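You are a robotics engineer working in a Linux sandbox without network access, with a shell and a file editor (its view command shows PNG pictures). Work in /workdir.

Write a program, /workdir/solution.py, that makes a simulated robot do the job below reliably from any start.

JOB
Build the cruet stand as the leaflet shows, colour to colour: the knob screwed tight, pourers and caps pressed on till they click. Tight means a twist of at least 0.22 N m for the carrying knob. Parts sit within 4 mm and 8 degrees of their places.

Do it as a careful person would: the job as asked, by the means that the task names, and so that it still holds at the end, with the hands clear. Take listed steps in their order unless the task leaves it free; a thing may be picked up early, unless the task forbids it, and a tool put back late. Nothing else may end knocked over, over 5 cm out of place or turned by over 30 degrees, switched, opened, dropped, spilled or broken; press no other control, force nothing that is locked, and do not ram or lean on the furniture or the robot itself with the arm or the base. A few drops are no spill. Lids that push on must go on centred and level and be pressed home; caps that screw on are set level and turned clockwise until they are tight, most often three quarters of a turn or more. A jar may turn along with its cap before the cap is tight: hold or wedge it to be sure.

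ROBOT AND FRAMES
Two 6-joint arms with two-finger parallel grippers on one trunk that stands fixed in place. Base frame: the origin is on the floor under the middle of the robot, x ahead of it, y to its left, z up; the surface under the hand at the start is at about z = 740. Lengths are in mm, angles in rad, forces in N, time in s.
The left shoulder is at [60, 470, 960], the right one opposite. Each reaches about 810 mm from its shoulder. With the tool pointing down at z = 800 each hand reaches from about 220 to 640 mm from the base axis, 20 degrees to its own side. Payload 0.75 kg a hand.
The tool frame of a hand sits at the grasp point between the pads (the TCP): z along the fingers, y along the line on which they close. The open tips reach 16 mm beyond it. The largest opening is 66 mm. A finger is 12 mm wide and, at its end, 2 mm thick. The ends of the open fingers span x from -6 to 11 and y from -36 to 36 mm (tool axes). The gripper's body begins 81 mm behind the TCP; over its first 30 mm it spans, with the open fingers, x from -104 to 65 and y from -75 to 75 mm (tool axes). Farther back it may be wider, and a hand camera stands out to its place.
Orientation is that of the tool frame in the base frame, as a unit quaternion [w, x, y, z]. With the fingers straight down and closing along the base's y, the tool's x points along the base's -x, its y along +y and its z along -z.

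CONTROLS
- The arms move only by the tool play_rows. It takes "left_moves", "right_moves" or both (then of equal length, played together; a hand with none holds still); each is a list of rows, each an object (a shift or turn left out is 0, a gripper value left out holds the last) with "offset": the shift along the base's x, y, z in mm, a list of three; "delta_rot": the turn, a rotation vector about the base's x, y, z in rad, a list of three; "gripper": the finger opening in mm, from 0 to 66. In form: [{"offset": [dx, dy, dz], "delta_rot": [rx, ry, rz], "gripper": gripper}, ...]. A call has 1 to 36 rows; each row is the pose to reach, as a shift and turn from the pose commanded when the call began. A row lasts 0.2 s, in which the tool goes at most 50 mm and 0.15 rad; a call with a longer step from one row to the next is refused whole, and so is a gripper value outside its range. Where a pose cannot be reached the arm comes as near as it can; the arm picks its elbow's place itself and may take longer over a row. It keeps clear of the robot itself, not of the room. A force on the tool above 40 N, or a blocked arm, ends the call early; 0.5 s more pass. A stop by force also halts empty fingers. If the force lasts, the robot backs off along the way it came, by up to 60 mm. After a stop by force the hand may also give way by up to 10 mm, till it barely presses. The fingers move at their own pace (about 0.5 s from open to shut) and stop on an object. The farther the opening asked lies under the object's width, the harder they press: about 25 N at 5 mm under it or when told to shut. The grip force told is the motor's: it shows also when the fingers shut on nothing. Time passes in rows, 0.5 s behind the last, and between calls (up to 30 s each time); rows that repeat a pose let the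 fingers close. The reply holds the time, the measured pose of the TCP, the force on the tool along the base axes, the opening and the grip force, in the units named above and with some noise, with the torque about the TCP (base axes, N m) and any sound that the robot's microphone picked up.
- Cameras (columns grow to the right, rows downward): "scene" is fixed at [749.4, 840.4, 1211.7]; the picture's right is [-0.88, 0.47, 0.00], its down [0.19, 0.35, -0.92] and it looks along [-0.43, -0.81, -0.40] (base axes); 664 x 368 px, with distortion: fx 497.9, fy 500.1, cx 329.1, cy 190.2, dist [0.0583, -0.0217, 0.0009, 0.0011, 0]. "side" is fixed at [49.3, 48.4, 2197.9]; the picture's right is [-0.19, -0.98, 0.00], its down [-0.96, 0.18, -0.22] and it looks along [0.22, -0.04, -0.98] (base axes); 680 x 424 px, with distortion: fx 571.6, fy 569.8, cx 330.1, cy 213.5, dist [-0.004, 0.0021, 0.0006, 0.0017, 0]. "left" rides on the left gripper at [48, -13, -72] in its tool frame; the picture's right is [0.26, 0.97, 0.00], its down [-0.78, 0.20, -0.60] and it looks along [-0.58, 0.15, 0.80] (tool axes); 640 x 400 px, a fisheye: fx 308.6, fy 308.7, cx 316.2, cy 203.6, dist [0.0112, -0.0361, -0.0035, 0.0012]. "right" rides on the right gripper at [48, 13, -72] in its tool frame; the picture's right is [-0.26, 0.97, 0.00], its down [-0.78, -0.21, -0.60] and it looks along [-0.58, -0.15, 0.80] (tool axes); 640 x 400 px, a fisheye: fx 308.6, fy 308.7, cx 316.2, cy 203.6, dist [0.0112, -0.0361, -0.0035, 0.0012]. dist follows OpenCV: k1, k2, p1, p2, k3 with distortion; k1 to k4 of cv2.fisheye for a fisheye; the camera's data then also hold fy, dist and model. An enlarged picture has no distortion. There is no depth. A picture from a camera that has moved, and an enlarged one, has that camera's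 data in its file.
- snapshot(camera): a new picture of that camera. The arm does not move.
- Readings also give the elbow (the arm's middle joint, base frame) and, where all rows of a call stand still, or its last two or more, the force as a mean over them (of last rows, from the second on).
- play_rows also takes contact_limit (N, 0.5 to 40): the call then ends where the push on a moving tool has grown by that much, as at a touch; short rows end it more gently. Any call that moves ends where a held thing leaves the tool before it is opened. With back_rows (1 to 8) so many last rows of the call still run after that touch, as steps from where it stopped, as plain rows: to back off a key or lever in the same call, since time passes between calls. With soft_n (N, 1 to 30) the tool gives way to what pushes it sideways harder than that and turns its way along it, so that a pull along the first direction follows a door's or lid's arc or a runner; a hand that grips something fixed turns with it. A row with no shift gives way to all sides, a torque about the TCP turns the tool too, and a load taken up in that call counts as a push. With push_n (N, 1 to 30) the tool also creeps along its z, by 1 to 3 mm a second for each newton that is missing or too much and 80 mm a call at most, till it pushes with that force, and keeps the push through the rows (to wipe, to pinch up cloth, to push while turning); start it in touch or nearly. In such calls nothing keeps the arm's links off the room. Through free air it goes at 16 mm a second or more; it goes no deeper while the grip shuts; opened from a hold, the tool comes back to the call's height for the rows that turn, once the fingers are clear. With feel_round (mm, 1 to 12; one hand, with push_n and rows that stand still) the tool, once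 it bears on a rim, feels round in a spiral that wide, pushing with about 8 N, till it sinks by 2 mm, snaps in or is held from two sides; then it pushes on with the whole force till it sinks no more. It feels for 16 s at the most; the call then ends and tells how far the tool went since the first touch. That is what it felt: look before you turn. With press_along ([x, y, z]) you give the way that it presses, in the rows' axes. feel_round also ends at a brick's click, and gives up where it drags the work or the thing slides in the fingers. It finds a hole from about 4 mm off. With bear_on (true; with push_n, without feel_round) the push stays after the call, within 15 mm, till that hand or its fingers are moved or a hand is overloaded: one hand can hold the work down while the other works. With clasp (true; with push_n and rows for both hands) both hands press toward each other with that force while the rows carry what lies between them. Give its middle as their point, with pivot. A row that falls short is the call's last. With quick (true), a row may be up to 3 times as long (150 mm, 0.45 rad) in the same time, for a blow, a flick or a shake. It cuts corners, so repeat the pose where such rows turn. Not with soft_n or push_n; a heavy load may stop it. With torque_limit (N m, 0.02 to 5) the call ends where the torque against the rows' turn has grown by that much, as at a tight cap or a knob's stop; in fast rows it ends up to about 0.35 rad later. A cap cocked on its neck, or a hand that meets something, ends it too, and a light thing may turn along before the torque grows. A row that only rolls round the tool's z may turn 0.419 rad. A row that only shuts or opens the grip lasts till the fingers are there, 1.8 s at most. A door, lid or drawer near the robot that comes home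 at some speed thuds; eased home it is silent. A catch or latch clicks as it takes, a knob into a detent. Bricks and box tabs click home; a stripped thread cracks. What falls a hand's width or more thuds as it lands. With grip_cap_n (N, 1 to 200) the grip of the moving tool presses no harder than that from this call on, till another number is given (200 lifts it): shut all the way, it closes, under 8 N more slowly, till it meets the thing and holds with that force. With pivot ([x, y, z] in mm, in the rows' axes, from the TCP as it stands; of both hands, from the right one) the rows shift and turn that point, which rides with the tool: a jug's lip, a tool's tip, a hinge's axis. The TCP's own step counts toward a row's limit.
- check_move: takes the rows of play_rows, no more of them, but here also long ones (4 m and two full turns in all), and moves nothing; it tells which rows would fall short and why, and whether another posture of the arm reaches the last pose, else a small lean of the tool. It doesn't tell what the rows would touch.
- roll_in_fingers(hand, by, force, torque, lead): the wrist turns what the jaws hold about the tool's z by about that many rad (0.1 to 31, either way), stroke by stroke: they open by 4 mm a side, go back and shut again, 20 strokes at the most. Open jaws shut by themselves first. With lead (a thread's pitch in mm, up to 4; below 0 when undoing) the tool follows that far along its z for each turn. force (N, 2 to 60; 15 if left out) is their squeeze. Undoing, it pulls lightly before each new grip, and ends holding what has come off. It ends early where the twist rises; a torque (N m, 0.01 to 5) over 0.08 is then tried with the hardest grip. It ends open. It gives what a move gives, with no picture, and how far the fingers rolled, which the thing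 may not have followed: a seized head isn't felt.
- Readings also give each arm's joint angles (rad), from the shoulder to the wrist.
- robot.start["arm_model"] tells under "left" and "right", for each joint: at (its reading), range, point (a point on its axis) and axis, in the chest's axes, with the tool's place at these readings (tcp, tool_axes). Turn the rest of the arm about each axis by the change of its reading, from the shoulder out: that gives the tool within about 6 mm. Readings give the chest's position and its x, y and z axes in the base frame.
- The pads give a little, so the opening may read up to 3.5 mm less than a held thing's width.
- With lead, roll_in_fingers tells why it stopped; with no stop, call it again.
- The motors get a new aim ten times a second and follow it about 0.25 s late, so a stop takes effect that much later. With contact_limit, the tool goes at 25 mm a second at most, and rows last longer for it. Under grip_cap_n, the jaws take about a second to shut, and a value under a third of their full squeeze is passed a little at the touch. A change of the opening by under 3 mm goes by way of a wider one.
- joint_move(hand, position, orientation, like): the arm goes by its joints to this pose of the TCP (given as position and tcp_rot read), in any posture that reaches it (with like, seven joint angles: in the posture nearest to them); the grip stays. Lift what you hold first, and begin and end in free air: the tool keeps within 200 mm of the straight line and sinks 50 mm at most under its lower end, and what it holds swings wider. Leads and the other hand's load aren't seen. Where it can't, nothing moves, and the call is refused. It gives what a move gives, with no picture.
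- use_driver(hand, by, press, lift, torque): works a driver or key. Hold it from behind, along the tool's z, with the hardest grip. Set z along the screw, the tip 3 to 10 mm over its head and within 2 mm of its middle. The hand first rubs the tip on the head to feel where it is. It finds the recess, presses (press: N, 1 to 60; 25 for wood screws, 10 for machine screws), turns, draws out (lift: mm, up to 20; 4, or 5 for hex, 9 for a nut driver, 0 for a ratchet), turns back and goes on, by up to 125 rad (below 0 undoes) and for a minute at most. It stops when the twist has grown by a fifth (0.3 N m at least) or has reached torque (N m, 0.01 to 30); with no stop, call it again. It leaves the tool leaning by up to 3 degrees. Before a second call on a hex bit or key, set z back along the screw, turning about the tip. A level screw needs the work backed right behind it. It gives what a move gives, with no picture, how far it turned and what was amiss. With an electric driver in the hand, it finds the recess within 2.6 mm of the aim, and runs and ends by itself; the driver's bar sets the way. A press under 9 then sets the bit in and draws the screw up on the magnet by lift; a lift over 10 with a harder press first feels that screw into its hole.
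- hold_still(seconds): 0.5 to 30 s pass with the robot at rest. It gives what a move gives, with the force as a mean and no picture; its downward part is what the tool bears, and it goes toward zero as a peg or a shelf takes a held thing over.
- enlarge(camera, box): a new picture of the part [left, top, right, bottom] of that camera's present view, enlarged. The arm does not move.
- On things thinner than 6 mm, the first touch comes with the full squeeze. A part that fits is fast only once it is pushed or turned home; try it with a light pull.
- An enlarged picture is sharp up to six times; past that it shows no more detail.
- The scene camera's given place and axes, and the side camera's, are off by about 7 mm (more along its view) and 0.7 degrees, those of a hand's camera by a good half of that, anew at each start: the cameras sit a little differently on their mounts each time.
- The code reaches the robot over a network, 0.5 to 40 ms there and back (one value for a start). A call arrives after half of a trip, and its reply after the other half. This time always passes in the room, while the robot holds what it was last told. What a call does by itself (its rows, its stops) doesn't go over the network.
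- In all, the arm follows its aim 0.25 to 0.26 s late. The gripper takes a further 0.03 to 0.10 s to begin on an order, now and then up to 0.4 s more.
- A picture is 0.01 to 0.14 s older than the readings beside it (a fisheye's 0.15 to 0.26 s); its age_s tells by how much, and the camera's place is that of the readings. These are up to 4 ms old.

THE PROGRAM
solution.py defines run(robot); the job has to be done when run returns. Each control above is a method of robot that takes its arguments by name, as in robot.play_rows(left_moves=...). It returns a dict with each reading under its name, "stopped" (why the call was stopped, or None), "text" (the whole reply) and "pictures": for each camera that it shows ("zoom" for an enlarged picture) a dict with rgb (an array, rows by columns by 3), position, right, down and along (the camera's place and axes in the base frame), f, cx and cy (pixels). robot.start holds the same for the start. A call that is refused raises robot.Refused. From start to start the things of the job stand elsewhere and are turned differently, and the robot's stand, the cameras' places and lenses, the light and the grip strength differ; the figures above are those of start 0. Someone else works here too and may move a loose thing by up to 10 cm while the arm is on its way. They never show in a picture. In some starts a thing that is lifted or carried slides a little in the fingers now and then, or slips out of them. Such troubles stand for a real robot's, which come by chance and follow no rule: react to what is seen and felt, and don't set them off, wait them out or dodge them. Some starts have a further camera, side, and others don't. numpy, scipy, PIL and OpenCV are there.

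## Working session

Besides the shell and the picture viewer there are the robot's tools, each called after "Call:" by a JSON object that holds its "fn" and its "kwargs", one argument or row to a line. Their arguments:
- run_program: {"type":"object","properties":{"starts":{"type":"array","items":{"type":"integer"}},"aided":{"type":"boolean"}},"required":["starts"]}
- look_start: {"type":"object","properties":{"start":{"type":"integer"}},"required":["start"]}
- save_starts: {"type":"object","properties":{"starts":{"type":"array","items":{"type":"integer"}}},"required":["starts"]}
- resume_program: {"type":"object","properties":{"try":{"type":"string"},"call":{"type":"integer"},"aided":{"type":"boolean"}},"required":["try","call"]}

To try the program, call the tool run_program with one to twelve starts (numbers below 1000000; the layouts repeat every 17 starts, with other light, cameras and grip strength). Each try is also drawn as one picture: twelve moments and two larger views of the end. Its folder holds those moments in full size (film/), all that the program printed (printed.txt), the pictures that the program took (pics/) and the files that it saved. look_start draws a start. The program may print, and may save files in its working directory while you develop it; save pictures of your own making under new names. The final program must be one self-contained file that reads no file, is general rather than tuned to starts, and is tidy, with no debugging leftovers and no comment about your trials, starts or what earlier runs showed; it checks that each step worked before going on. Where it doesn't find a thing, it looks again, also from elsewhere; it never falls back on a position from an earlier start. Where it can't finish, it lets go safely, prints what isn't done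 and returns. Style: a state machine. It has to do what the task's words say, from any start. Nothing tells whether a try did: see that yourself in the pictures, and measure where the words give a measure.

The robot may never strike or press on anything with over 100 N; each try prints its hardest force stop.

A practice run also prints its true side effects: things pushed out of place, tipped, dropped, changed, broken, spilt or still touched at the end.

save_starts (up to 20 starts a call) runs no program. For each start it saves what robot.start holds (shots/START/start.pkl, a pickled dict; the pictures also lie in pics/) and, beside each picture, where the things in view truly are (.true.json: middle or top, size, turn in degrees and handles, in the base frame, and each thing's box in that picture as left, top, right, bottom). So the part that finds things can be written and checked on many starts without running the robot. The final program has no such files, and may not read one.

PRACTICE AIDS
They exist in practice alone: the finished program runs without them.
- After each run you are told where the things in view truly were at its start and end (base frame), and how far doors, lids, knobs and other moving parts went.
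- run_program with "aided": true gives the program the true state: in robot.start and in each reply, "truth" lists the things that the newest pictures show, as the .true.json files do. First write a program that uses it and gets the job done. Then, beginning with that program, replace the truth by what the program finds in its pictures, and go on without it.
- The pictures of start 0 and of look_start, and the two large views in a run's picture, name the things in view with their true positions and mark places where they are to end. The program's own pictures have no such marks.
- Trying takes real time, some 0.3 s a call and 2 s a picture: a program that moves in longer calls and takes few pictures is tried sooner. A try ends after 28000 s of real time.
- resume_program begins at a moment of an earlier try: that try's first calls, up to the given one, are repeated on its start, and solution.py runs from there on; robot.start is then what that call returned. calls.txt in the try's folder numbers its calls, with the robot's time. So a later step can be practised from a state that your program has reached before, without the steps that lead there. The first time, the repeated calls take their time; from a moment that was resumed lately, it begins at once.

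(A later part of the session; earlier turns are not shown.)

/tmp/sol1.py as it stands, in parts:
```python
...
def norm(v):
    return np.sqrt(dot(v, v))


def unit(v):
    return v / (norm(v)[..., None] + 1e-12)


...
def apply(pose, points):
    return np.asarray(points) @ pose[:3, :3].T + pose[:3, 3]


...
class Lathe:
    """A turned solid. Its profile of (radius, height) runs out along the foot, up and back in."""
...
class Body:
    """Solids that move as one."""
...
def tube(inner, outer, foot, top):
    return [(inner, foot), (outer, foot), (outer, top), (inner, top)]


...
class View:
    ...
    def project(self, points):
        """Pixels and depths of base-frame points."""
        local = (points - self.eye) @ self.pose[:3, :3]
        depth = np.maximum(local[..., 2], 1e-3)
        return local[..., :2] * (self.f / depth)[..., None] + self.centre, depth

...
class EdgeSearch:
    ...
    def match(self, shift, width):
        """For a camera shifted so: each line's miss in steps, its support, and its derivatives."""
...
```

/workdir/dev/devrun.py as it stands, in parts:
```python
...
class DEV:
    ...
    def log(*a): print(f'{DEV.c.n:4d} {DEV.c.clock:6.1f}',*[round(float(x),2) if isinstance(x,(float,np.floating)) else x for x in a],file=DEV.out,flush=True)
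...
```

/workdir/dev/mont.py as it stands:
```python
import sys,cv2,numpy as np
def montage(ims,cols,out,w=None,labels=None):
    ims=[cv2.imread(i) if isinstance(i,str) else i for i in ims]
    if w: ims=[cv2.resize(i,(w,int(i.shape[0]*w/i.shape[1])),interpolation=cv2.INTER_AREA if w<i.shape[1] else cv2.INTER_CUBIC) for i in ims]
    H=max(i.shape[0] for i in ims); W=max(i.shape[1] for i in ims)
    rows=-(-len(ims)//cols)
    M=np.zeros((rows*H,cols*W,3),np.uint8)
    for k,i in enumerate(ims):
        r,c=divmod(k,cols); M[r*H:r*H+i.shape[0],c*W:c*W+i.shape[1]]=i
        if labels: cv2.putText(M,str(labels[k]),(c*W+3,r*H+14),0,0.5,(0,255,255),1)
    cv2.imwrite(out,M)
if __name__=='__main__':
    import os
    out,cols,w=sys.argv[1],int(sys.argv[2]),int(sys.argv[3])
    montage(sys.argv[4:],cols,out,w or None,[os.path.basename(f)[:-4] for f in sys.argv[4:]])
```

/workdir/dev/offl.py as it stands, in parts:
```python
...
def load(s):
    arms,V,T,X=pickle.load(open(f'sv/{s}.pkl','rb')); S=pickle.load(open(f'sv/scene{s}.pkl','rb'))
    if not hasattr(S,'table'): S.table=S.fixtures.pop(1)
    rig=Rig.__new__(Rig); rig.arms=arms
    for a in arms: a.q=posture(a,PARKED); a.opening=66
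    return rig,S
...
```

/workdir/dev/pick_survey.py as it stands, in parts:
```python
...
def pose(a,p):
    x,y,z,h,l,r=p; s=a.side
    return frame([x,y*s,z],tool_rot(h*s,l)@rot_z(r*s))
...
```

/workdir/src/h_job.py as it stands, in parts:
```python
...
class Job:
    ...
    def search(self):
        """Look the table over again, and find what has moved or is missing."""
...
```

View /workdir/runs/024_start262/film.png

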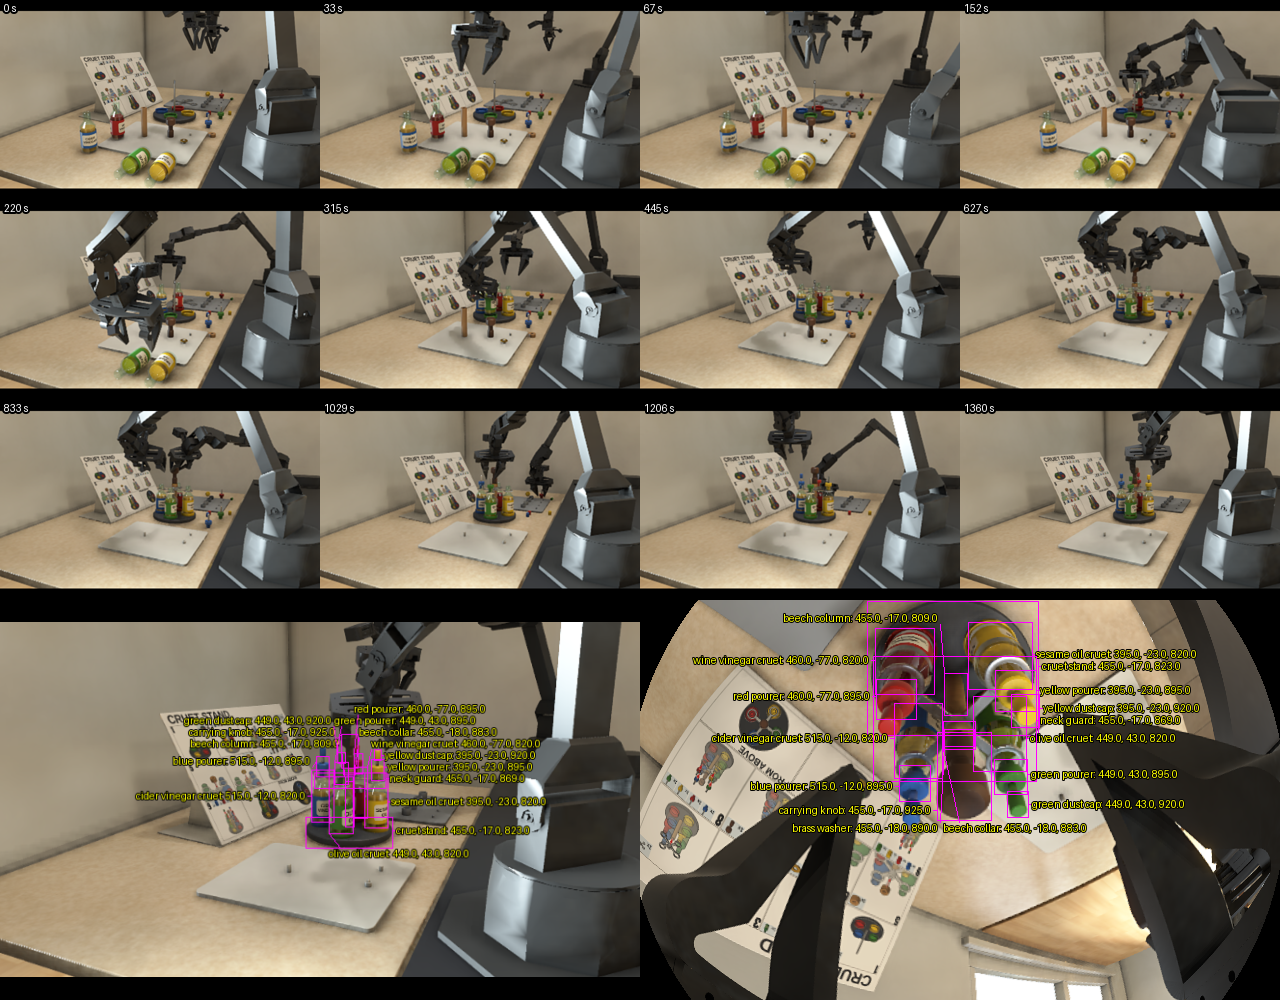

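```bash
cd /workdir; ls runs/002_*/pics | head -30; ls dev/*.png dev/*.jpg 2>/dev/null | head; cat src/b_zparts.py src/e_find.py src/f_scene.py
```

```text
000_left.json
000_left.png
000_right.json
000_right.png
000_scene.json
000_scene.png
000_side.json
000_side.png
001_zoom.json
001_zoom.png
002_zoom.json
002_zoom.png
003_zoom.json
003_zoom.png
004_zoom.json
004_zoom.png
005_zoom.json
005_zoom.png
006_zoom.json
006_zoom.png
007_zoom.json
007_zoom.png
008_zoom.json
008_zoom.png
009_zoom.json
009_zoom.png
010_zoom.json
010_zoom.png
011_zoom.json
011_zoom.png
dev/a.png
dev/b.png
dev/m_scene0.png
dev/m_scene1.png
dev/m_side0.png
dev/m_side1.png
# --------------------------------------------------------------------------- the parts

COLOURS = ("green", "yellow", "red", "blue")  # the seats, counter-clockwise from the stand's x
LIQUIDS = {"green": "olive", "yellow": "yellow", "red": "red", "blue": "yellow"}
SEAT_SPOTS = dict(zip(COLOURS, [(60, 0), (0, 60), (-60, 0), (0, -60)]))
DECK_Z, SEAT_Z, NECK_TOP, ROD_TOP = 18.0, 18.3, 143.3, 166.0
TRAY_HEIGHT = 8.0


def tube(inner, outer, foot, top):
    return [(inner, foot), (outer, foot), (outer, top), (inner, top)]


@lru_cache(maxsize=None)
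def pieces_of(kind, colour=None):
    """The solids of a part. Its origin is the middle of its foot, its axis z."""
    if kind == "stand":
        deck = [(0, 0), (94.9, 0), (94.9, 16), (93.3, DECK_Z), (0, DECK_Z)]
        rod = [(0, DECK_Z), (3.9, DECK_Z), (3.9, ROD_TOP - 1.2), (2.9, ROD_TOP), (0, ROD_TOP)]
        seat = [(0, DECK_Z), (28.3, DECK_Z), (28.3, 30), (26.3, 30), (25.1, 28.3), (25.1, SEAT_Z),
                (0, SEAT_Z)]
        return [Lathe(deck, "slate"), Lathe(rod, "steel"),
                *[Lathe(seat, name, spot) for name, spot in SEAT_SPOTS.items()]]
    if kind == "cruet":
        glass = [(0, 0), (22, 0), (23.9, 2), (23.9, 82), (11.9, 102), (11.9, 125), (8.5, 125),
                 (8.5, 102), (0, 102)]
        return [Lathe(glass, "glass", weight=0.7), Lathe(tube(0, 21, 5.4, 69), None, weight=0.05),
                Lathe(tube(23.9, 24.1, 19, 69), colour), Lathe(tube(0, 20.9, 62, 79.4), LIQUIDS[colour])]
    if kind == "guard":
        spoke = Block.box((9, 42), (-4.5, 4.5), (0, 3.2))
        return [Lathe(tube(4.8, 10.4, 0, 16), "steel"),
                *[Lathe(tube(13.6, 18.9, 0, 4), "steel", spot) for spot in SEAT_SPOTS.values()],
                *[Block(spoke.corners @ rot_z(k * np.pi / 2), "steel") for k in range(4)]]
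    if kind == "pourer":
        plug = [(0, 0), (6.6, 0), (8.2, 2), (8.2, 16), (13.4, 16), (13.4, 27), (12, 29), (0, 29)]
        spout = [(0, 29), (3.4, 29), (3.4, 54.5), (2.4, 56), (0, 56)]
        return [Lathe(plug, colour), Lathe(spout, "steel")]
    if kind == "knob":
        return [Lathe([(0, 0), (10.9, 0), (10.9, 22), (7.9, 26), (7.9, 40), (16.9, 47.5),
                       (16.9, 64), (12.9, 68), (0, 68)], "walnut")]
    if kind == "cap":
        return [Lathe([(3.7, 0), (6.9, 0), (6.9, 17), (6.2, 18), (0, 18), (0, 12), (3.7, 12)], colour)]
    if kind == "tray":
        cups = [Lathe(tube(0, 11, 8, 24), None, (-55, y), 0.3) for y in (-90, -30, 30, 90)]
        pegs = [Lathe(tube(0, 3.5, 8, 15), None, (-115, y), 0.3) for y in (-90, -30, 30, 90)]
        posts = [Lathe(tube(0, 3.5, 8, 18), None, (-105, y), 0.3) for y in (0, -70)]
        return [Block.box((-150, 150), (-130, 130), (0, TRAY_HEIGHT)),
                *(cups + pegs if colour == "grey" else posts)]
    if kind == "washer":
        return [Lathe(tube(4.5, 11.9, 0, 2), "yellow")]
    return [Lathe(tube(4.9, 9.9, 0, 103) if kind == "column" else tube(4.9, 13.1, 0, 12), "beech")]


class Part(Body):
    """A thing on the table, as the program believes it to be."""

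    def __init__(self, kind, colour=None, pose=None):
        super().__init__(pieces_of(kind, colour), pose)
        self.kind, self.colour = kind, colour

    def __str__(self):
        return f"{self.colour} {self.kind}" if self.colour else self.kind

    def at(self, pose):
        return Part(self.kind, self.colour, pose)


# --------------------------------------------------------------------------- finding things

# The tilts, in degrees, at which a part can come to rest.
RESTING_TILTS = {"stand": [0], "cruet": [0, 90], "column": [0, 90], "knob": [0, 83, 180],
                 "pourer": [0, 55, 70, 90, 110], "collar": [0, 28, 90], "washer": [0], "cap": [0, 90]}
SURE = 0.6  # a match that needs no second thought
LOOSE, UPRIGHT = np.array([8, 8, 5, 0.2, 0.2, 0.2]), np.array([3, 3, 1, 0.002, 0.002, 0.05])


class Evidence:
    """What a set of wide views tells about the space over the table, on a grid."""

    CORNER = np.array([150.0, -740.0, TABLE_Z + 2])
    EXTENT = np.array([720, 1440, 100])
    CELL, FINE = 4.0, 2.0

    def __init__(self, views):
        self.views = views

    def flatten(self, view, image, z, cell):
        """The picture thrown onto a level plane; rows run along x, columns along y."""
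        scale = len(image) / len(view.rgb)
        lens = np.r_[np.c_[np.eye(2) * view.f, view.centre] * scale, [UP]]
        plane = np.c_[[0, cell, 0], [cell, 0, 0], np.r_[self.CORNER[:2], z] - view.eye]
        return cv2.warpPerspective(image, lens @ view.pose[:3, :3].T @ plane,
                                   (self.EXTENT[1::-1] / cell).astype(int),
                                   flags=cv2.INTER_LINEAR | cv2.WARP_INVERSE_MAP)

    def table_colour(self):
        rgb = np.vstack([self.flatten(v, v.rgb * v.clear_mask[..., None], TABLE_Z, 10)[17:50, 20:125]
                         for v in self.views]).reshape(-1, 3).astype(float)
        rgb = rgb[rgb[:, 0] > 70]
        warmth = rgb[:, 0] / (rgb[:, 2] + 1)
        low, high = np.percentile(warmth, [55, 92])
        return np.median(rgb[(warmth > low) & (warmth < high)], 0)

    @cached_property
    def votes(self):
        """For each colour and cell, the share of the views that see that colour there."""
        shape = (self.EXTENT / self.CELL).astype(int)
        total = np.zeros((shape[2], 3, *shape[:2], 3), np.float32)
        for view in self.views:
            rgb = view.pyramid[1] * view.arm.gain.astype(np.float32)
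            layers = np.dstack(likeness(rgb, *TINTS) + [np.ones_like(rgb[..., 0])])
            layers = (layers * 255).astype(np.uint8) * view.clear_mask[::2, ::2, None]
            for k, image in enumerate(np.dsplit(layers, 3)):
                image = image.copy()
                for level, z in zip(total, self.CORNER[2] + self.CELL * np.arange(shape[2])):
                    cv2.accumulate(self.flatten(view, image, z, self.CELL), level[k])
        total = total.transpose(1, 4, 2, 3, 0).reshape(9, *shape)
        return dict(zip(TINTS, total[:-1] / (total[-1] + 100)))

    def strokes(self, z):
        """The edges that the views agree on at a height; a complex number holds twice their angle."""
        total, count = 0, 1
        for view in self.views:
            grey = np.log(view.rgb.mean(2, dtype=np.float32) + 15)
            flat = self.flatten(view, grey, z, self.FINE)
            seen = cv2.erode(self.flatten(view, view.clear_mask, z, self.FINE), np.ones((5, 5)))
            slope = (cv2.Sobel(flat, -1, 0, 1) + 1j * cv2.Sobel(flat, -1, 1, 0)) ** 2
            total, count = total + seen * slope / (abs(slope) + 0.1), count + seen
        return total / count

    def flat_places(self, part, z, yaws):
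        """For each fine cell, the best match of the part's outline from above, and its yaw."""
        points, tangents = [np.vstack(rows) for rows in list(zip(
            *[piece.edges(1e5 * UP, self.FINE) for piece in part.pieces if piece.weight == 1]))[:2]]
        spectrum, scores = fft.fft2(self.strokes(z)), []
        for yaw in yaws:
            stencil = np.zeros_like(spectrum)
            cells = np.round(-points @ rot_z(yaw).T / self.FINE).astype(int)
            np.add.at(stencil, (cells[:, 0], cells[:, 1]),
                      -((tangents[:, 0] - 1j * tangents[:, 1]) * np.exp(-1j * yaw)) ** 2)
            scores.append(fft.ifft2(spectrum * fft.fft2(stencil)).real / len(points))
        return np.max(scores, 0), yaws[np.argmax(scores, 0)]

    def flat_poses(self, part, foot_z, top, yaws, count, apart):
        scores, best_yaw = self.flat_places(part, foot_z + top, yaws)
        for _ in range(count):
            cell = np.unravel_index(scores.argmax(), scores.shape)
            yield scores[cell], frame(np.r_[self.CORNER[:2] + np.multiply(cell, self.FINE), foot_z],
                                      rot_z(best_yaw[cell]))
            cv2.circle(scores, (int(cell[1]), int(cell[0])), int(apart / self.FINE), -1, -1)

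    def table_edges(self):
        """The x of the table's near edge and the y of its right edge."""
        strokes = self.strokes(TABLE_Z).real
        near = ndimage.maximum_filter1d(strokes[15:100, 100:620], 5, 0).sum(1).argmax() + 15
        right = ndimage.maximum_filter1d(-strokes[80:, :115], 3, 1).sum(0).argmax()
        return self.CORNER[:2] + np.array([near, right]) * self.FINE

    def vote(self, colour, points):
        cells = ((points - self.CORNER) / self.CELL + 0.5).astype(np.int32)
        volume = self.votes[colour]
        return volume.take(np.ravel_multi_index(np.moveaxis(cells, -1, 0), volume.shape, "clip"))

    def colour_score(self, part, rot, feet):
        """How well the part's colours fill it, and no more than it, with its foot at these places."""
        inside, outside = [], []
        for colour, core, halo in colour_probes(part.kind, part.colour):
            inside.append(self.vote(colour, feet[:, None] + core @ rot.T).mean(1))
            outside.append(self.vote(colour, feet[:, None] + halo @ rot.T).mean(1))
        return np.prod(inside, 0) ** (1 / len(inside)) - 0.7 * np.mean(outside, 0)

    def coloured_poses(self, part, ground, count):
        """The likeliest resting poses of a part; ground(places) is the height that bears it."""
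        colour, core, _ = colour_probes(part.kind, part.colour)[-1]
        width = max(1, round(np.ptp(core[:, 0]) / self.CELL / 2))
        near, around = [ndimage.uniform_filter(self.votes[colour], (w, w, 1)) for w in (width, 3 * width + 4)]
        peaks = (near - around).max(2)
        spots = self.CORNER + self.CELL * np.c_[np.argwhere(np.isfinite(peaks)), np.zeros(peaks.size)]
        spots = spots[np.argsort(-peaks.ravel())[:4000]]
        spots[:, 2] = ground(spots)
        spots = spots[np.isfinite(spots[:, 2])][:400]
        found = []
        for tilt in np.radians(RESTING_TILTS[part.kind]):
            turns = 48 if part.kind == "stand" else 16 if 0 < tilt < 3 else 1
            for rot in [rot_z(k * 2 * np.pi / turns) @ rot_y(tilt) for k in range(turns)]:
                feet = spots - np.r_[(rot @ core.mean(0))[:2], (part.skin @ rot[2]).min()]
                scores = self.colour_score(part, rot, feet) + 0.04 * (tilt == 0)
                found += [(scores[k], frame(feet[k], rot), spots[k]) for k in np.argsort(-scores)[:120]]
        found.sort(key=lambda entry: -entry[0])
        chosen = []
        for score, pose, spot in found:
            if all(norm(at - spot) > 11 or other[:3, 2] @ pose[:3, 2] < 0.8 for _, other, at in chosen):
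                chosen.append((score, pose, spot))
            if len(chosen) == count or score < found[0][0] - 0.25:
                break
        return [entry[:2] for entry in chosen]

    def explain(self, part):
        """Take a found part's colours out of the votes."""
        reach = np.array([-1, 1])[:, None] * (part.radius + 10)
        low, high = np.clip((part.middle + reach - self.CORNER) / self.CELL, 0, self.EXTENT / self.CELL)
        cells = np.mgrid[tuple(map(slice, low.astype(int), high.astype(int)))].reshape(3, -1)
        local = apply(inverse(part.pose), self.CORNER + cells.T * self.CELL)
        for piece in part.pieces:
            distance = piece.distance(local)
            for colour, volume in self.votes.items():
                volume[tuple(cells[:, distance < (5 if colour == piece.colour else 0)])] = 0


@lru_cache(maxsize=None)
def colour_probes(kind, colour):
    """For each coloured piece of a part: its colour, points in it and points round the part."""
    part, probes = Part(kind, colour), []
    rng = np.random.default_rng(0)
    for piece in part.pieces:
        if piece.colour in TINTS:
            points = rng.uniform(piece.low - 10, piece.high + 10, (30000, 3))
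            if kind == "cruet":  # the middle of its band is a white label
                points = points[abs(points[:, 2] - 44) > 18]
            clear = np.min([other.distance(points) for other in part.pieces], 0)
            probes.append((piece.colour, points[piece.distance(points) < 0.1][:60],
                           points[(clear > 5) & (clear < 10)][:60]))
    return probes


def best_views(views, part, screens, count):
    """The views that show the part best, from different sides."""
    probes = apply(part.pose, part.skin[:: 1 + len(part.skin) // 20])
    worth = []
    for view in views:
        pixels = view.project(probes)[0].astype(np.float32)
        seen = cv2.remap(view.clear_mask, pixels[None], None, cv2.INTER_NEAREST)[0] > 0
        for screen in screens:
            if seen.any() and screen.may_hide(part, view.eye):
                seen &= ~screen.hides(probes, view.eye)
        worth.append(seen.mean() ** 2 * view.f / norm(part.middle - view.eye))
    worth, chosen = np.array(worth), []
    sights = unit(np.array([view.eye for view in views]) - part.middle)
    while len(chosen) < count and worth.max() > 0.05:
        chosen.append(views[worth.argmax()])
        worth *= np.minimum(1, norm(sights - sights[worth.argmax()]) / 0.7)
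    return chosen


def upright(part):
    return turned(part.pose, rot_between(part.axis, UP), part.middle)


def reversed_pose(part):
    return part.pose @ frame(part.height * UP, rot_x(np.pi))


def settle(part, views, screens, reach):
    """Fit a resting part to the views; one that is nearly upright is taken to be so."""
    fit({part: UPRIGHT * 2 if part.kind in ("stand", "tray") else LOOSE}, views, screens, reach, 0.3)
    if angle_between(part.axis, UP) < 0.9 / part.radius:
        part.pose = upright(part)
        fit({part: UPRIGHT}, views, screens, 0, 0.3)


def look_alikes(part):
    """Poses that leave the part's colour in about the same place: first its own and the reverse."""
    heart = colour_probes(part.kind, part.colour)[0][1][:, 2].mean() * UP
    rots = [np.eye(3), rot_x(np.pi)]
    if part.match < SURE and part.radius < 45:
        rots += [rot_between(UP, axis) for tilt in (0.8, 1.57, 2.35) for axis in ring(np.sin(tilt), np.cos(tilt), 8)]
    slides = (0, -5, 5) if part.radius < 45 else (0, -4, 4, -8, 8, -12, 12)
    return [part.pose @ frame(heart + slide * UP, rot) @ frame(-heart)
            for k, rot in enumerate(rots) for slide in (slides if k < 2 else (0,))]


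def right_way_round(cap, view):
    """The cap's pose or its reverse, by whether its near end is smooth or hollow; None if that end hardly shows."""
    sight = view.eye - cap.middle
    facing = cap.axis @ unit(sight)
    spokes = np.array([ring(radius, cap.height * (facing > 0), 16) for radius in np.linspace(1, 5.2, 15)])
    rgb = view.sample(view.project(apply(cap.pose, spokes))[0], 0.4 * view.f / norm(sight)) * view.arm.gain
    shades = np.log(rgb.sum(2) + 36)[:, likeness(rgb[-1], cap.colour)[0] > 0.5]
    if abs(facing) < 0.4 or shades.shape[1] < 7:
        return cap.pose if cap.axis[2] > 0.9 else None
    hollow = np.median(np.ptp(shades - np.linspace(shades[0], shades[-1], len(shades)), axis=0)) > 0.095
    return reversed_pose(cap) if hollow == (facing > 0) else cap.pose


def find_leaflet(views, points):
    """The leaflet's easel, from the points that were matched on its face and from its outline."""
    points = points[(points[:, 0] > 550) & (points[:, 0] < 950) & (abs(points[:, 2] - 890) < 135)]
    best = []
    for yaw in np.arange(-0.7, 0.7, 0.01):
        local = (points - TABLE_Z * UP) @ rot_z(yaw)
        foot = local[:, 0] - local[:, 2] * np.tan(np.radians(30))
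        near = abs(foot - foot[:, None]) < 3
        members = near[near.sum(1).argmax()]
        if members.sum() > len(best):
            best = local[members]
            middle = np.percentile(best[:, 1], [2, 98]).mean()
            pose = frame(rot_z(yaw) @ [foot[members].mean(), middle, TABLE_Z], rot_z(yaw))
    face = [Block([(z * np.tan(np.radians(30)) + x, y, z) for x in (-0.5, 0) for y in (-210, 210) for z in (6, 264)])]
    views = best_views(views, Body(face, pose), [], 5)
    boards = [Body(face, pose @ frame([0, y, 0])) for y in range(-72, 73, 12)]
    for board in boards:
        fit({board: np.array([3, 10, 1, 0.002, 0.002, 0.05])}, views, [], 9, 0.3)
    easel = [(x, y, z) for x, z in ((-2, 0), (153, 268), (190, 0)) for y in (-212, 212)]
    return Body([Block(easel)], max(boards, key=lambda board: board.match).pose)


class Scene:
    """Everything on the table, as last seen."""

    def __init__(self, views, points):
        evidence = Evidence(views)
        self.near_edge, self.right_edge = evidence.table_edges()
        self.leaflet = find_leaflet(views, points)
        self.table, deck, wall = [Body([Block.box(*sides)], frame()) for sides in (
            [(self.near_edge, 1000), (-900, 900), (600, TABLE_Z)],
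            [(-300, 190), (-900, 900), (600, 836)],
            [(-300, 1000), (-1000, self.right_edge - 15), (600, 1600)])]
        self.fixtures = [self.leaflet, deck, wall]
        self.stand = Part("stand")
        self.parts = [self.stand, *[Part("cruet", colour) for colour in COLOURS[::-1]],
                      Part("column"), Part("knob"), *[Part("pourer", colour) for colour in COLOURS],
                      Part("guard"), Part("collar"), Part("washer"),
                      *[Part("cap", colour) for colour in COLOURS]]
        self.trays = []
        self.find_trays(evidence)
        self.find(self.parts, evidence)

    def part(self, kind, colour=None):
        return next(p for p in self.parts if (p.kind, p.colour) == (kind, colour))

    def others(self, *parts):
        return [p for p in self.parts if p.pose is not None and p not in parts]

    @property
    def floors(self):
        return [self.table, *[Body(tray.pieces[:1], tray.pose) for tray in self.trays]]

    def ground(self, places):
        """The height of the table or tray under each place; infinite off the table."""
        heights = np.full(len(places), TABLE_Z)
        for tray in self.trays:
            local = apply(inverse(tray.pose), places)
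            heights[(abs(local[:, :2]) < tray.bounds[1][:2]).all(1)] += TRAY_HEIGHT
        off = (places[:, 0] < self.near_edge) | (abs(places[:, 1] - self.right_edge - 595) > 595)
        off |= self.leaflet.pieces[0].distance(apply(inverse(self.leaflet.pose), places) * [1, 1, 0] + UP) < 0
        return np.where(off, np.inf, heights)

    def find_trays(self, evidence):
        trays = []
        for _, pose in evidence.flat_poses(Part("tray"), TABLE_Z, TRAY_HEIGHT, np.arange(-0.4, 0.41, 0.02), 2, 270):
            shade = np.median([view.sample(view.project(apply(pose, ring(60, 8, 12)))[0][None], 2) * view.arm.gain
                               for view in best_views(evidence.views, Part("tray", None, pose), [], 4)])
            trays.append((shade, pose))
        trays.sort(key=lambda entry: entry[0])
        self.trays = [Part("tray", colour, pose) for colour, (_, pose) in zip(("grey", "white"), trays)]
        for tray in self.trays:
            settle(tray, best_views(evidence.views, tray, [], 6), [], 5)

    def confirm(self, part, evidence):
        """Whether the part is where it was, as far as these views can tell."""
        trial = part.at(part.pose)
        views = best_views(evidence.views, trial, self.others(part), 7)
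        if len(views) < 3:
            return True
        settle(trial, views, self.others(part), 5)
        if trial.match > SURE:
            part.pose = trial.pose
        return trial.match > SURE

    def find(self, parts, evidence):
        """Search the whole table for these parts. One that isn't found is left without a pose."""
        for part in parts:
            part.pose = None
        for known in self.others():
            evidence.explain(known)
        for part in parts:
            screens = self.others(part)
            self.take_likeliest(part, evidence, screens)
            if part.pose is None:
                continue
            if part.kind not in ("stand", "guard") and (part.match < SURE or part.axis[2] < 0.999):
                improve(part, look_alikes(part), lambda: settle(
                    part, best_views(evidence.views, part, screens, 7), screens, 9))
            if part.kind in ("column", "collar", "washer") and part.axis[2] < 0:
                part.pose = reversed_pose(part)
            evidence.explain(part)

    def take_likeliest(self, part, evidence, screens):
        if part.kind == "guard":
            poses = [found for z in (TABLE_Z, TABLE_Z + TRAY_HEIGHT) for found in
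                     evidence.flat_poses(part, z, 3, np.arange(0, np.pi / 2, 0.035), 3, 30)]
        else:
            poses = [found for lift in ((0, 8) if part.kind == "washer" else (0,)) for found in
                     evidence.coloured_poses(part, lambda places: self.ground(places) + lift, 20)]
        best = 0.15
        part.dbg = []  # DEV
        for score, pose in sorted(poses, key=lambda entry: -entry[0]):
            trial = part.at(pose)
            settle(trial, best_views(evidence.views, trial, screens, 7), screens, 9)
            if part.kind != "guard":
                score = evidence.colour_score(part, trial.pose[:3, :3], trial.foot[None])[0]
            merit = trial.match * np.sqrt(max(score, 0))
            part.dbg.append((round(float(score), 2), round(float(trial.match), 2), trial.middle.round(), round(float(trial.axis[2]), 2)))  # DEV
            if merit > best:
                best, part.pose, part.match = merit, trial.pose, trial.match
                if trial.match > SURE and trial.axis[2] > 0.999:
                    break
```

```bash
cd /workdir; cat > dev/q.py <<'E'
import lib,pickle,glob
from lib import *
job=pickle.load(open(sorted(glob.glob('/workdir/runs/024_start262/ck/*.pkl'),key=lambda p:int(p.split('/')[-1][:-4]))[0],'rb'))
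arms,views,_,_=pickle.load(open(sorted(glob.glob('/workdir/runs/024_start262/survey*.pkl'))[0],'rb'))
P=job.scene.leaflet.pose
S=3
ys,ss=np.meshgrid(np.linspace(210,-210,420*S),np.linspace(305,5,300*S))
pts=apply(P,np.c_[ss.ravel()*.5,ys.ravel(),ss.ravel()*.866])
best=np.zeros(ys.shape); out=np.zeros(ys.shape+(3,),np.uint8)
n=P[:3,:3]@[-.866,0,.5]
for v in views:
    px,d=v.project(pts)[:2]; px=px.reshape(*ys.shape,2).astype(np.float32)
    ok=cv2.remap(v.clear_mask,px,None,cv2.INTER_NEAREST)>0
    r=v.eye-pts; w=(ok*(v.f/norm(r)*(unit(r)@n)*(((pts-v.eye)@v.pose[:3,2])>0)).reshape(ys.shape))
    im=cv2.remap(v.rgb,px,None,cv2.INTER_CUBIC); m=w>best; out[m]=im[m]; best=np.maximum(best,w)
cv2.imwrite('/workdir/dev/a.png',out[...,::-1])
E
cd dev; python q.py; ls ../runs/002_*/pics/*zoom.png | wc -l; ls ../runs | head -8
```

```text
19
002_start5
003_start5
004_start1000
004_start2001
004_start5
005_start6
006_start170
006_start171
```

View /workdir/dev/a.png

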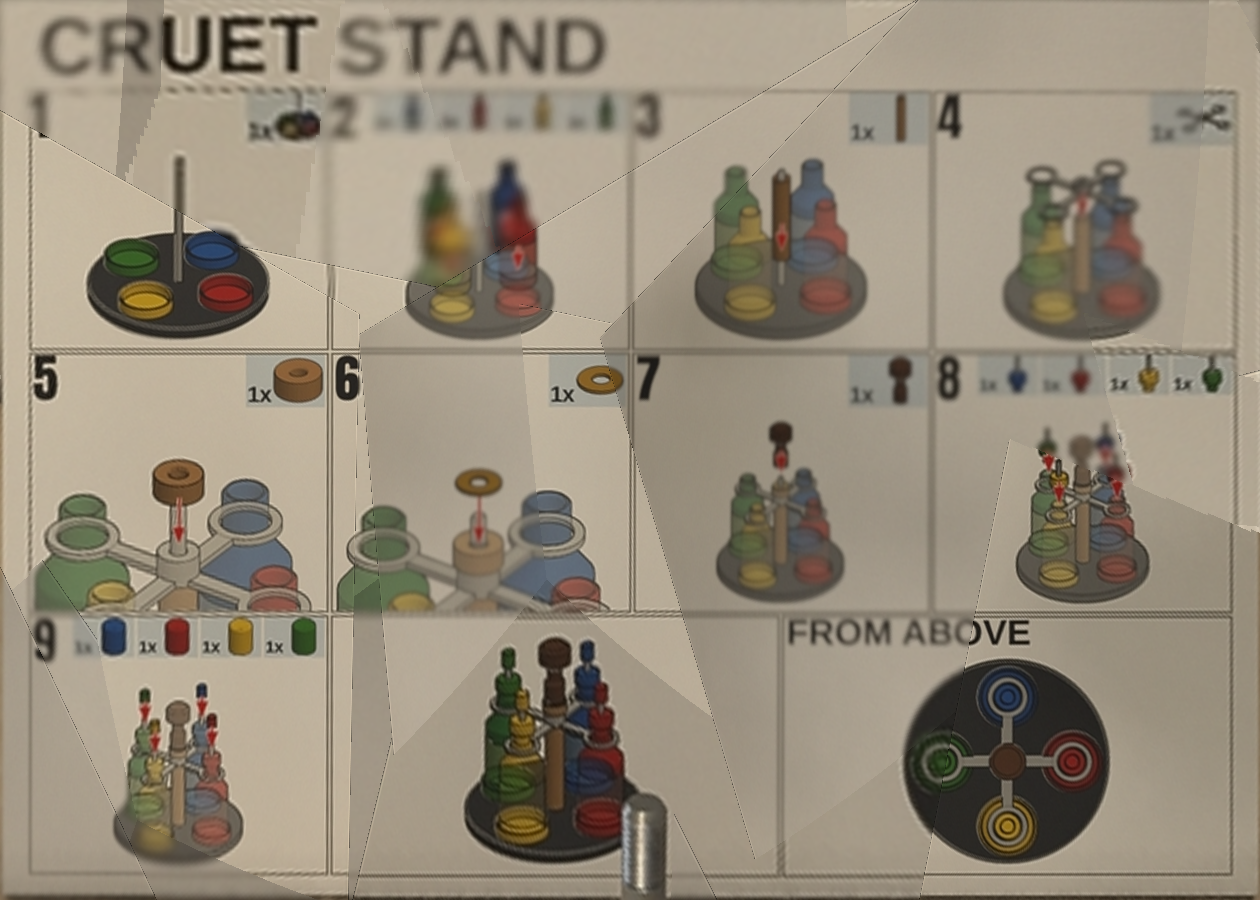

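```bash
cd /workdir; for d in runs/01[5-9]_* runs/02*; do [ -f $d/log.txt ] || continue; s=${d##*start}; echo "$d L$((s%17)) placed $(grep -c 'in its place\.' $d/printed.txt) :: $(awk '/ == /{st=$4" "$5" "$6} /left the tool/&&/!!/{printf "[DROP %s t%s] ",st,$2} /SETBACK.*not to be seen/{printf "[lost %s] ",st}' $d/log.txt | cut -c1-200)"; done; grep -h "measure |" runs/02[2-4]_*/log.txt | python -c "
import sys,re,numpy as np
for l in sys.stdin:
    m=re.search(r'd\[(.*?)\] t([\d.]+)',l); d=np.array(m[1].split(),float)
    if np.linalg.norm(d)>4 or float(m[2])>6: print(l[:110].rstrip())
"
```

```text
runs/015_start171 L1 placed 0 :: 
runs/016_start171 L1 placed 0 :: 
runs/017_start205 L1 placed 0 :: 
runs/017_start213 L9 placed 0 :: 
runs/017_start222 L1 placed 0 :: 
runs/017_start230 L9 placed 0 :: 
runs/018_start205 L1 placed 0 :: 
runs/018_start213 L9 placed 0 :: 
runs/018_start222 L1 placed 0 :: [DROP RELEASE yellow cap t491.2] 
runs/018_start230 L9 placed 0 :: 
runs/019_start238 L0 placed 17 :: 
runs/019_start239 L1 placed 8 :: 
runs/019_start240 L2 placed 8 :: [DROP SEARCH knob real t961.6] 
runs/020_start241 L3 placed 17 :: [lost REACH red cap] 
runs/020_start242 L4 placed 17 :: 
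runs/020_start243 L5 placed 17 :: [lost CHECK column real] 
runs/020_start244 L6 placed 11 :: 
runs/021_start245 L7 placed 0 :: 
runs/021_start246 L8 placed 8 :: [lost COME_BACK knob real] 
runs/021_start247 L9 placed 17 :: [lost REACH collar real] [lost COME_BACK knob real] 
runs/021_start248 L10 placed 17 :: [lost COME_BACK knob real] 
runs/022_start249 L11 placed 17 :: 
runs/022_start250 L12 placed 17 :: 
runs/022_start251 L13 placed 17 :: 
runs/022_start252 L14 placed 17 :: [lost LOOK collar real] 
runs/023_start253 L15 placed 17 :: 
runs/023_start254 L16 placed 17 :: 
runs/023_start255 L0 placed 17 :: 
runs/023_start257 L2 placed 17 :: [lost REACH guard real] [DROP CARRY guard real t558.2] 
runs/024_start256 L1 placed 17 :: 
runs/024_start261 L6 placed 17 :: [lost REACH blue cap] 
runs/024_start262 L7 placed 17 :: 
runs/024_start263 L8 placed 17 :: [lost REACH collar real] 
 363  460.3 measure | collar m0.65/0.60/0.73 d[-1.3  1.1  4.9] t3.3 | stand m0.68/0.61/0.62 d[ 0.3  0.7 -0. ]
 231  292.5 measure | blue cruet m0.47/0.44/0.52 d[ 2.  -1.6 -6.3] t0.4 | stand m0.64/0.67/0.62 d[-0.  -0.1 -0
 524  667.4 measure | washer m0.55/0.58/0.46 d[-1.5  0.3  0. ] t18.4 | stand m0.62/0.63/0.38 d[-0.8  1.4  0. ]
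1210 1574.7 measure | red cap m0.72/0.61/0.79 d[ 1.2 -1.2  0.2] t6.7 | red pourer m0.89/0.87/0.86 d[ 0.3  0.3
 305  386.9 measure | column m0.91/0.90/0.88 d[ 0.3  0.4 -9.5] t0.5 | stand m0.70/0.00/0.70 d[-0.3 -0.8  0. ]
 650  805.7 measure | collar m0.75/0.76/0.71 d[-0.8  1.9  0.1] t6.1 | stand m0.56/0.42/0.43 d[-0.6  1.7  0. ]
 662 1054.7 measure | yellow pourer m0.71/0.68/0.75 d[ 4.6 -0.2  4.7] t18.7 | yellow cruet m0.62/0.65/0.55 d[
 317  413.8 measure | guard m0.64/0.67/0.60 d[ 0.1  0.1 -6.5] t0.6 | stand m0.77/0.84/0.54 d[ 0.1  0.4 -0. ] t
 471  586.2 measure | collar m0.61/0.73/0.46 d[-0.2 -0.4 -1. ] t6.8 | stand m0.73/0.72/0.44 d[ 0.3 -0.2  0. ]
```

```bash
cd /workdir; awk '$1>=440 && $1<=730' runs/023_start257/log.txt | grep -E "==|pick|place|look|SETBACK|checked" | cut -c1-130 | grep -vE "CHOOSE|GRASP|INSERT|RELEASE|CHECK " | head -40; awk '$1>=770 && $1<=830' runs/024_start262/log.txt | grep -E "==|pick|place|look|SETBACK|checked" | cut -c1-130|head -20
```

```text
 440  550.1 == CARRY guard real 557
 440  550.1 place r0.9 l10 h43 w21
 446  559.7 SETBACK stopped in row 9 (right hand): the held thing left the tool; the commanded pose is now the measured one
 446  559.7 == RECOVER guard real 564
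 447  560.9 == SEARCH guard real 565
 567  702.6 == LOOK guard real 660
 570  714.3 look | guard m0.78 d[-0.1 -0.4  0.1] t0.1 | link [0. 0. 0.]
 570  714.3 == REACH guard real 665
 570  714.3 pick r0.9 l10 h43 w21 True
 578  728.5 == CARRY guard real 677
 578  728.5 place r0.9 l10 h44 w21
 582  736.7 == ALIGN guard real 684
 616  761.9 checked [ 0.2  0.5 -0.3] 0.07
 616  761.9 == LOOK collar real 712
 620  770.3 look | collar m0.72 d[ 2.2  1.  -2.4] t0.1 | link [0. 0. 0.]
 620  770.3 == REACH collar real 716
 620  770.3 pick l3.7 l30 h-7 w26 True
 629  784.9 == CARRY collar real 728
 629  784.9 place l1.4 l29 h-51 w26
 633  794.0 == ALIGN collar real 735
 658  813.7 checked [ 0.1 -0.1 -1.2] 0.05
 658  813.7 == LOOK washer real 756
 662  821.9 look | washer m0.87 d[ 0.7 -0.7 -1.4] t0.1 | link [0. 0. 0.]
 662  821.9 == REACH washer real 761
 662  821.9 pick l1.1 l-45 h-144 w24 True
 671  840.0 == CARRY washer real 775
 671  840.0 place l1.3 l-44 h-82 w24
 675  848.9 == ALIGN washer real 782
 698  866.1 checked [-0.2  0.7  0.1] 0.05
 698  866.1 == LOOK knob real 803
 702  873.5 look | knob m0.73 d[ 0.3  0.  -0. ] t0.3 | link [0. 0. 0.]
 702  873.5 == REACH knob real 807
 702  873.5 pick l1.0 l48 h-62 w34 True
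 713  890.2 == CARRY knob real 816
 713  890.2 place l1.2 l47 h-56 w34
 717  897.3 == ALIGN knob real 822
 772 1158.0 == CHECK blue cap real 1217
 775 1159.0 checked [ 0.  -0.  -0.4] 0.13
 775 1159.0 == CHOOSE blue cap real 1219
 775 1159.0 == LOOK green cap real 1219
 779 1169.1 look | green cap m0.76 d[-0.4 -1.4 -1.5] t89.7 | link [0. 0. 0.]
 779 1169.1 == REACH green cap real 1224
 779 1169.1 SETBACK no hand can take hold of the green cap
 779 1169.1 == RECOVER green cap real 1226
 779 1169.1 == CHOOSE green cap real 1226
 779 1169.1 == LOOK green cap real 1226
 782 1174.6 look | green cap m0.70 d[0.6 1.3 0.8] t93.9 | link [0. 0. 0.]
 782 1174.6 == REACH green cap real 1229
 782 1174.6 pick r3.9 l-41 h-99 w14 False
 785 1185.6 == GRASP green cap real 1238
 790 1191.5 == SET_DOWN green cap real 1241
 799 1205.1 == RELEASE green cap real 1252
 802 1208.6 == CHOOSE green cap real 1254
 802 1208.6 == LOOK green cap real 1254
 805 1213.3 look | green cap m0.91 d[ 2.5 -1.5 -1.4] t90.5 | link [0. 0. 0.]
 805 1213.3 == REACH green cap real 1257
```

```bash
cd /workdir; cat src/c_zfit.py; grep -h " look |" runs/02[2-4]_*/log.txt | python -c "
import sys,re,numpy as np,collections
D=collections.defaultdict(list)
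for l in sys.stdin:
    m=re.search(r'(\w+) m([\d.]+) d\[(.*?)\] t([\d.]+)',l); D[m[1],float(m[4])>20].append([float(m[2]),*np.array(m[3].split(),float)])
for k,v in sorted(D.items()):
    v=np.array(v); print(k,len(v),'match min %.2f med %.2f'%(v[:,0].min(),np.median(v[:,0])),'dz mean %.1f sd %.1f min %.1f max %.1f'%(v[:,3].mean(),v[:,3].std(),v[:,3].min(),v[:,3].max()))
"
```

```text
# --------------------------------------------------------------------------- fitting shapes

SEARCH = 12  # samples on either side of an edge


def visible_edges(body, view, spacing, screens):
    """The body's edge points that show in a view: place, way across, weight and piece."""
    rot = body.pose[:3, :3]
    found = [piece.edges((view.eye - body.foot) @ rot, spacing) for piece in body.pieces]
    piece = np.repeat(np.arange(len(found)), [len(rows[0]) for rows in found])
    points, tangents, ways, weights = map(np.concatenate, zip(*found))
    points = apply(body.pose, points)
    pixels, depth = view.project(points)
    keep = (depth > 20) & (abs(pixels - len(view.rgb) / 2) < len(view.rgb) / 2 - 5).all(1)
    for screen in screens:
        if screen.may_hide(body, view.eye):
            keep[keep] = ~screen.hides(points[keep], view.eye)
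    across = cross(points[keep] - view.eye, tangents[keep] @ rot.T)
    across *= np.where(dot(across, ways[keep] @ rot.T) < 0, -1, 1)[:, None]
    return points[keep], unit(across @ view.pose[:3, :2]), weights[keep], piece[keep]


class EdgeSearch:
    """The edges found in a picture on short lines across a body's expected edges."""

    def __init__(self, body, view, reach, screens):
        self.body, self.view = body, view
        per_mm = view.f / max(norm(body.middle - view.eye), 60)
        self.step = max(reach * per_mm / SEARCH, 0.5 * view.blur)
        spacing = max(4 * self.step / per_mm, body.radius / 25)
        points, self.across, self.weight, piece = visible_edges(body, view, spacing, screens)
        self.local = apply(inverse(body.pose), points)
        self.pixels = view.project(points)[0]
        if not len(points):
            return
        lines = self.pixels[:, None] + self.across[:, None] * (
            np.arange(-SEARCH - 3, SEARCH + 4)[:, None] * self.step)
        along = self.across[:, None, ::-1] * [1.5 * self.step, -1.5 * self.step]
        rgb = sum(view.sample(lines + k * along, self.step) for k in (-1, 0, 1)) / 3
        slope = norm((rgb[:, 3:-1] - rgb[:, 1:-3]) / np.sqrt(rgb[:, 2:-2].mean(2, keepdims=True) + 40))
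        before, here, after = slope[:, :-2], slope[:, 1:-1], slope[:, 2:]
        bend = np.maximum(2 * here - before - after, 1e-6)
        self.offsets = np.arange(-SEARCH, SEARCH + 1) + ((after - before) / bend / 2).clip(-1, 1)
        self.strength = ((here > before) & (here >= after)) * here**2 / (here**2 + 0.6**2)
        self.strength *= np.sqrt(here / (here.max(1, keepdims=True) + 1e-6))
        facing = unit(view.eye - body.middle) @ body.axis
        for k, solid in enumerate(body.pieces):
            own = piece == k
            if solid.colour in TINTS and own.any():
                like = likeness(rgb[own] * view.arm.gain, solid.colour)[0]
                inside, outside = like[:, :-6], like[:, 6:]
                beyond_end = abs(self.local[own, 2] - (solid.high if facing > 0 else solid.low)[2]) > 3
                pale = np.where(beyond_end & (abs(facing) > 0.88), 0.85, 0.1)[:, None]  # a grazed side loses its colour
                self.strength[own] *= pale + (1 - pale) * np.where(
                    self.weight[own, None] < 1, np.maximum(inside, outside), inside * (1 - 0.5 * outside))
            self.weight[own] *= solid.weight

    def match(self, shift, width):
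        """For a camera shifted so: each line's miss in steps, its support, and its derivatives."""
        points = apply(self.body.pose, self.local)
        pixels, depth = self.view.project(points - shift)
        miss = self.offsets - (dot(pixels - self.pixels, self.across) / self.step)[:, None]
        share = self.strength * np.exp(-0.5 * (miss / width) ** 2)
        total = share.sum(1)
        slant = dot(self.view.centre - pixels, self.across)
        by_shift = np.column_stack([self.across * self.view.f, slant]) @ self.view.pose[:3, :3].T
        by_shift /= (depth * self.step)[:, None]
        self.support = self.weight * total / (total + 0.1)
        self.quality = self.weight * np.minimum(1, 2 * total)
        return (share * miss).sum(1) / (total + 1e-9), by_shift, points


def fit(spreads, views, screens=(), reach=4.0, looseness=0.5):
    """Move bodies onto their edges in the views.

    spreads gives, for each body, how far its shift and turn may be off (base axes); each camera
    may be off by looseness. Sets the bodies' matches and returns the cameras' shifts.
    """
    bodies = list(spreads)
    prior = np.r_[np.concatenate(list(spreads.values())), np.full(3 * len(views), looseness)] ** -2.0
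    moved = np.zeros(len(prior))
    shifts = moved[6 * len(bodies):].reshape(-1, 3)
    for span in [r for r in (reach, reach / 2, reach / 4) if r > 2] + [1.5]:
        searches = [EdgeSearch(body, view, span, [*bodies, *screens, *view.hands])
                    for body in bodies for view in views]
        searches = [search for search in searches if len(search.local)]
        for width in (6, 4.5, 3, 3, 2, 2) if span > 2 else (3, 2, 1.5, 1.5, 1.5, 1.5):
            normal, pull = np.diag(prior), -prior * moved
            for search in searches:
                b, v = bodies.index(search.body), views.index(search.view)
                miss, by_shift, points = search.match(shifts[v], width)
                rows = np.hstack([by_shift, cross(points - search.body.middle, by_shift), -by_shift])
                index = np.append(6 * b + np.arange(6), 6 * len(bodies) + 3 * v + np.arange(3))
                weighted = rows.T * search.support / width**2
                normal[index[:, None], index] += weighted @ rows
                pull[index] += weighted @ miss
            step = np.linalg.solve(normal, pull)
            moved += step
            for body, own in zip(bodies, step[:6 * len(bodies)].reshape(-1, 6)):
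                body.pose = shifted(turned(body.pose, rot_of(own[3:]), body.middle), own[:3])
    for body in bodies:
        found, expected = np.zeros((2, len(views)))
        for search in searches:
            if search.body is body:
                v = views.index(search.view)
                found[v], expected[v] = search.quality.sum(), search.weight.sum()
        body.match, body.view_matches = found.sum() / (expected.sum() + 5), found / (expected + 5)
    fit.dbg = searches, np.linalg.inv(normal)  # DEV
    return shifts


def improve(part, poses, adjust, enough=1.0, margin=0.01):
    """Let adjust() fit the part from each of these poses too, and keep what matches best."""
    best = part.match, part.view_matches, part.pose
    for part.pose in poses:
        if best[0] < enough:
            adjust()
            if part.match > best[0] + margin:
                best = part.match, part.view_matches, part.pose
    part.match, part.view_matches, part.pose = best


('cap', False) 47 match min 0.50 med 0.73 dz mean -0.4 sd 0.7 min -2.0 max 1.4
('cap', True) 11 match min 0.60 med 0.76 dz mean -0.3 sd 1.0 min -1.5 max 1.9
('collar', False) 11 match min 0.63 med 0.72 dz mean -2.5 sd 0.4 min -3.2 max -2.0
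('collar', True) 3 match min 0.07 med 0.87 dz mean -2.5 sd 1.3 min -3.7 max -0.7
('column', False) 12 match min 0.46 med 0.70 dz mean -0.2 sd 0.6 min -1.7 max 0.4
('cruet', False) 41 match min 0.49 med 0.68 dz mean -0.0 sd 0.4 min -1.3 max 0.9
('cruet', True) 9 match min 0.52 med 0.66 dz mean -0.9 sd 0.9 min -1.8 max 0.8
('guard', False) 14 match min 0.78 med 0.84 dz mean 0.1 sd 0.2 min -0.4 max 0.6
('knob', False) 12 match min 0.52 med 0.74 dz mean 0.4 sd 0.4 min -0.2 max 0.9
('pourer', False) 46 match min 0.56 med 0.73 dz mean -0.3 sd 0.5 min -1.7 max 0.6
('pourer', True) 3 match min 0.82 med 0.84 dz mean -0.5 sd 0.4 min -1.0 max -0.0
('washer', False) 12 match min 0.68 med 0.84 dz mean -1.3 sd 0.3 min -2.0 max -0.7
```

```bash
cd /workdir/dev; cat > q.py <<'E'
import lib,pickle,glob,re
from lib import *
import collections
D=collections.defaultdict(list)
for d in sorted(glob.glob('/workdir/runs/02[34]_*')):
    for l in open(d+'/log.txt'):
        m=re.match(r'\s*(\d+)\s+\S+ (look|reach|measure) \| (collar|washer)',l)
        if not m: continue
        views,bodies,before,screens,sh=pickle.load(open(f'{d}/look/{int(m[1]):04d}_{m[2]}.pkl','rb'))
        if bodies[0].match<.4: continue
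        for shape in ([(4.9,13.1,12),(4.9,12.9,12),(4.7,12.9,12),(5.1,12.9,12),(4.9,12.8,12)] if m[3]=='collar' else [(4.5,11.9,2),(4.5,11.8,2),(4.3,11.9,2)]):
            b=Body([Lathe(tube(shape[0],shape[1],0,shape[2]),bodies[0].pieces[0].colour)],bodies[0].pose)
            for k in range(2): s=fit({b:UPRIGHT if m[2]=='look' else LOOSE/4},views,screens+bodies[1:],4,.6)
            D[m[3],m[2],shape].append([b.match,(b.middle-bodies[0].at(before[0]).middle)[2]])
for k,v in D.items(): print(k,len(v),np.round(np.mean(v,0),3).tolist())
E
OMP_NUM_THREADS=1 python q.py
```

```text
('collar', 'look', (4.9, 13.1, 12)) 9 [0.738, -2.733]
('collar', 'look', (4.9, 12.9, 12)) 9 [0.735, -0.821]
('collar', 'look', (4.7, 12.9, 12)) 9 [0.712, -0.767]
('collar', 'look', (5.1, 12.9, 12)) 9 [0.749, -0.715]
('collar', 'look', (4.9, 12.8, 12)) 9 [0.737, 0.153]
('collar', 'reach', (4.9, 13.1, 12)) 9 [0.697, 0.617]
('collar', 'reach', (4.9, 12.9, 12)) 9 [0.696, 1.589]
('collar', 'reach', (4.7, 12.9, 12)) 9 [0.682, 1.493]
('collar', 'reach', (5.1, 12.9, 12)) 9 [0.705, 1.573]
('collar', 'reach', (4.9, 12.8, 12)) 9 [0.681, 1.933]
('collar', 'measure', (4.9, 13.1, 12)) 24 [0.742, 0.076]
('collar', 'measure', (4.9, 12.9, 12)) 24 [0.749, 0.375]
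('collar', 'measure', (4.7, 12.9, 12)) 24 [0.741, 0.358]
('collar', 'measure', (5.1, 12.9, 12)) 24 [0.755, 0.416]
('collar', 'measure', (4.9, 12.8, 12)) 24 [0.744, 0.605]
('washer', 'look', (4.5, 11.9, 2)) 8 [0.819, -1.479]
('washer', 'look', (4.5, 11.8, 2)) 8 [0.835, -0.248]
('washer', 'look', (4.3, 11.9, 2)) 8 [0.739, -1.571]
('washer', 'reach', (4.5, 11.9, 2)) 8 [0.855, 0.306]
('washer', 'reach', (4.5, 11.8, 2)) 8 [0.867, 1.388]
('washer', 'reach', (4.3, 11.9, 2)) 8 [0.76, 0.188]
('washer', 'measure', (4.5, 11.9, 2)) 24 [0.745, -0.223]
('washer', 'measure', (4.5, 11.8, 2)) 24 [0.75, 0.185]
('washer', 'measure', (4.3, 11.9, 2)) 24 [0.696, -0.289]
```

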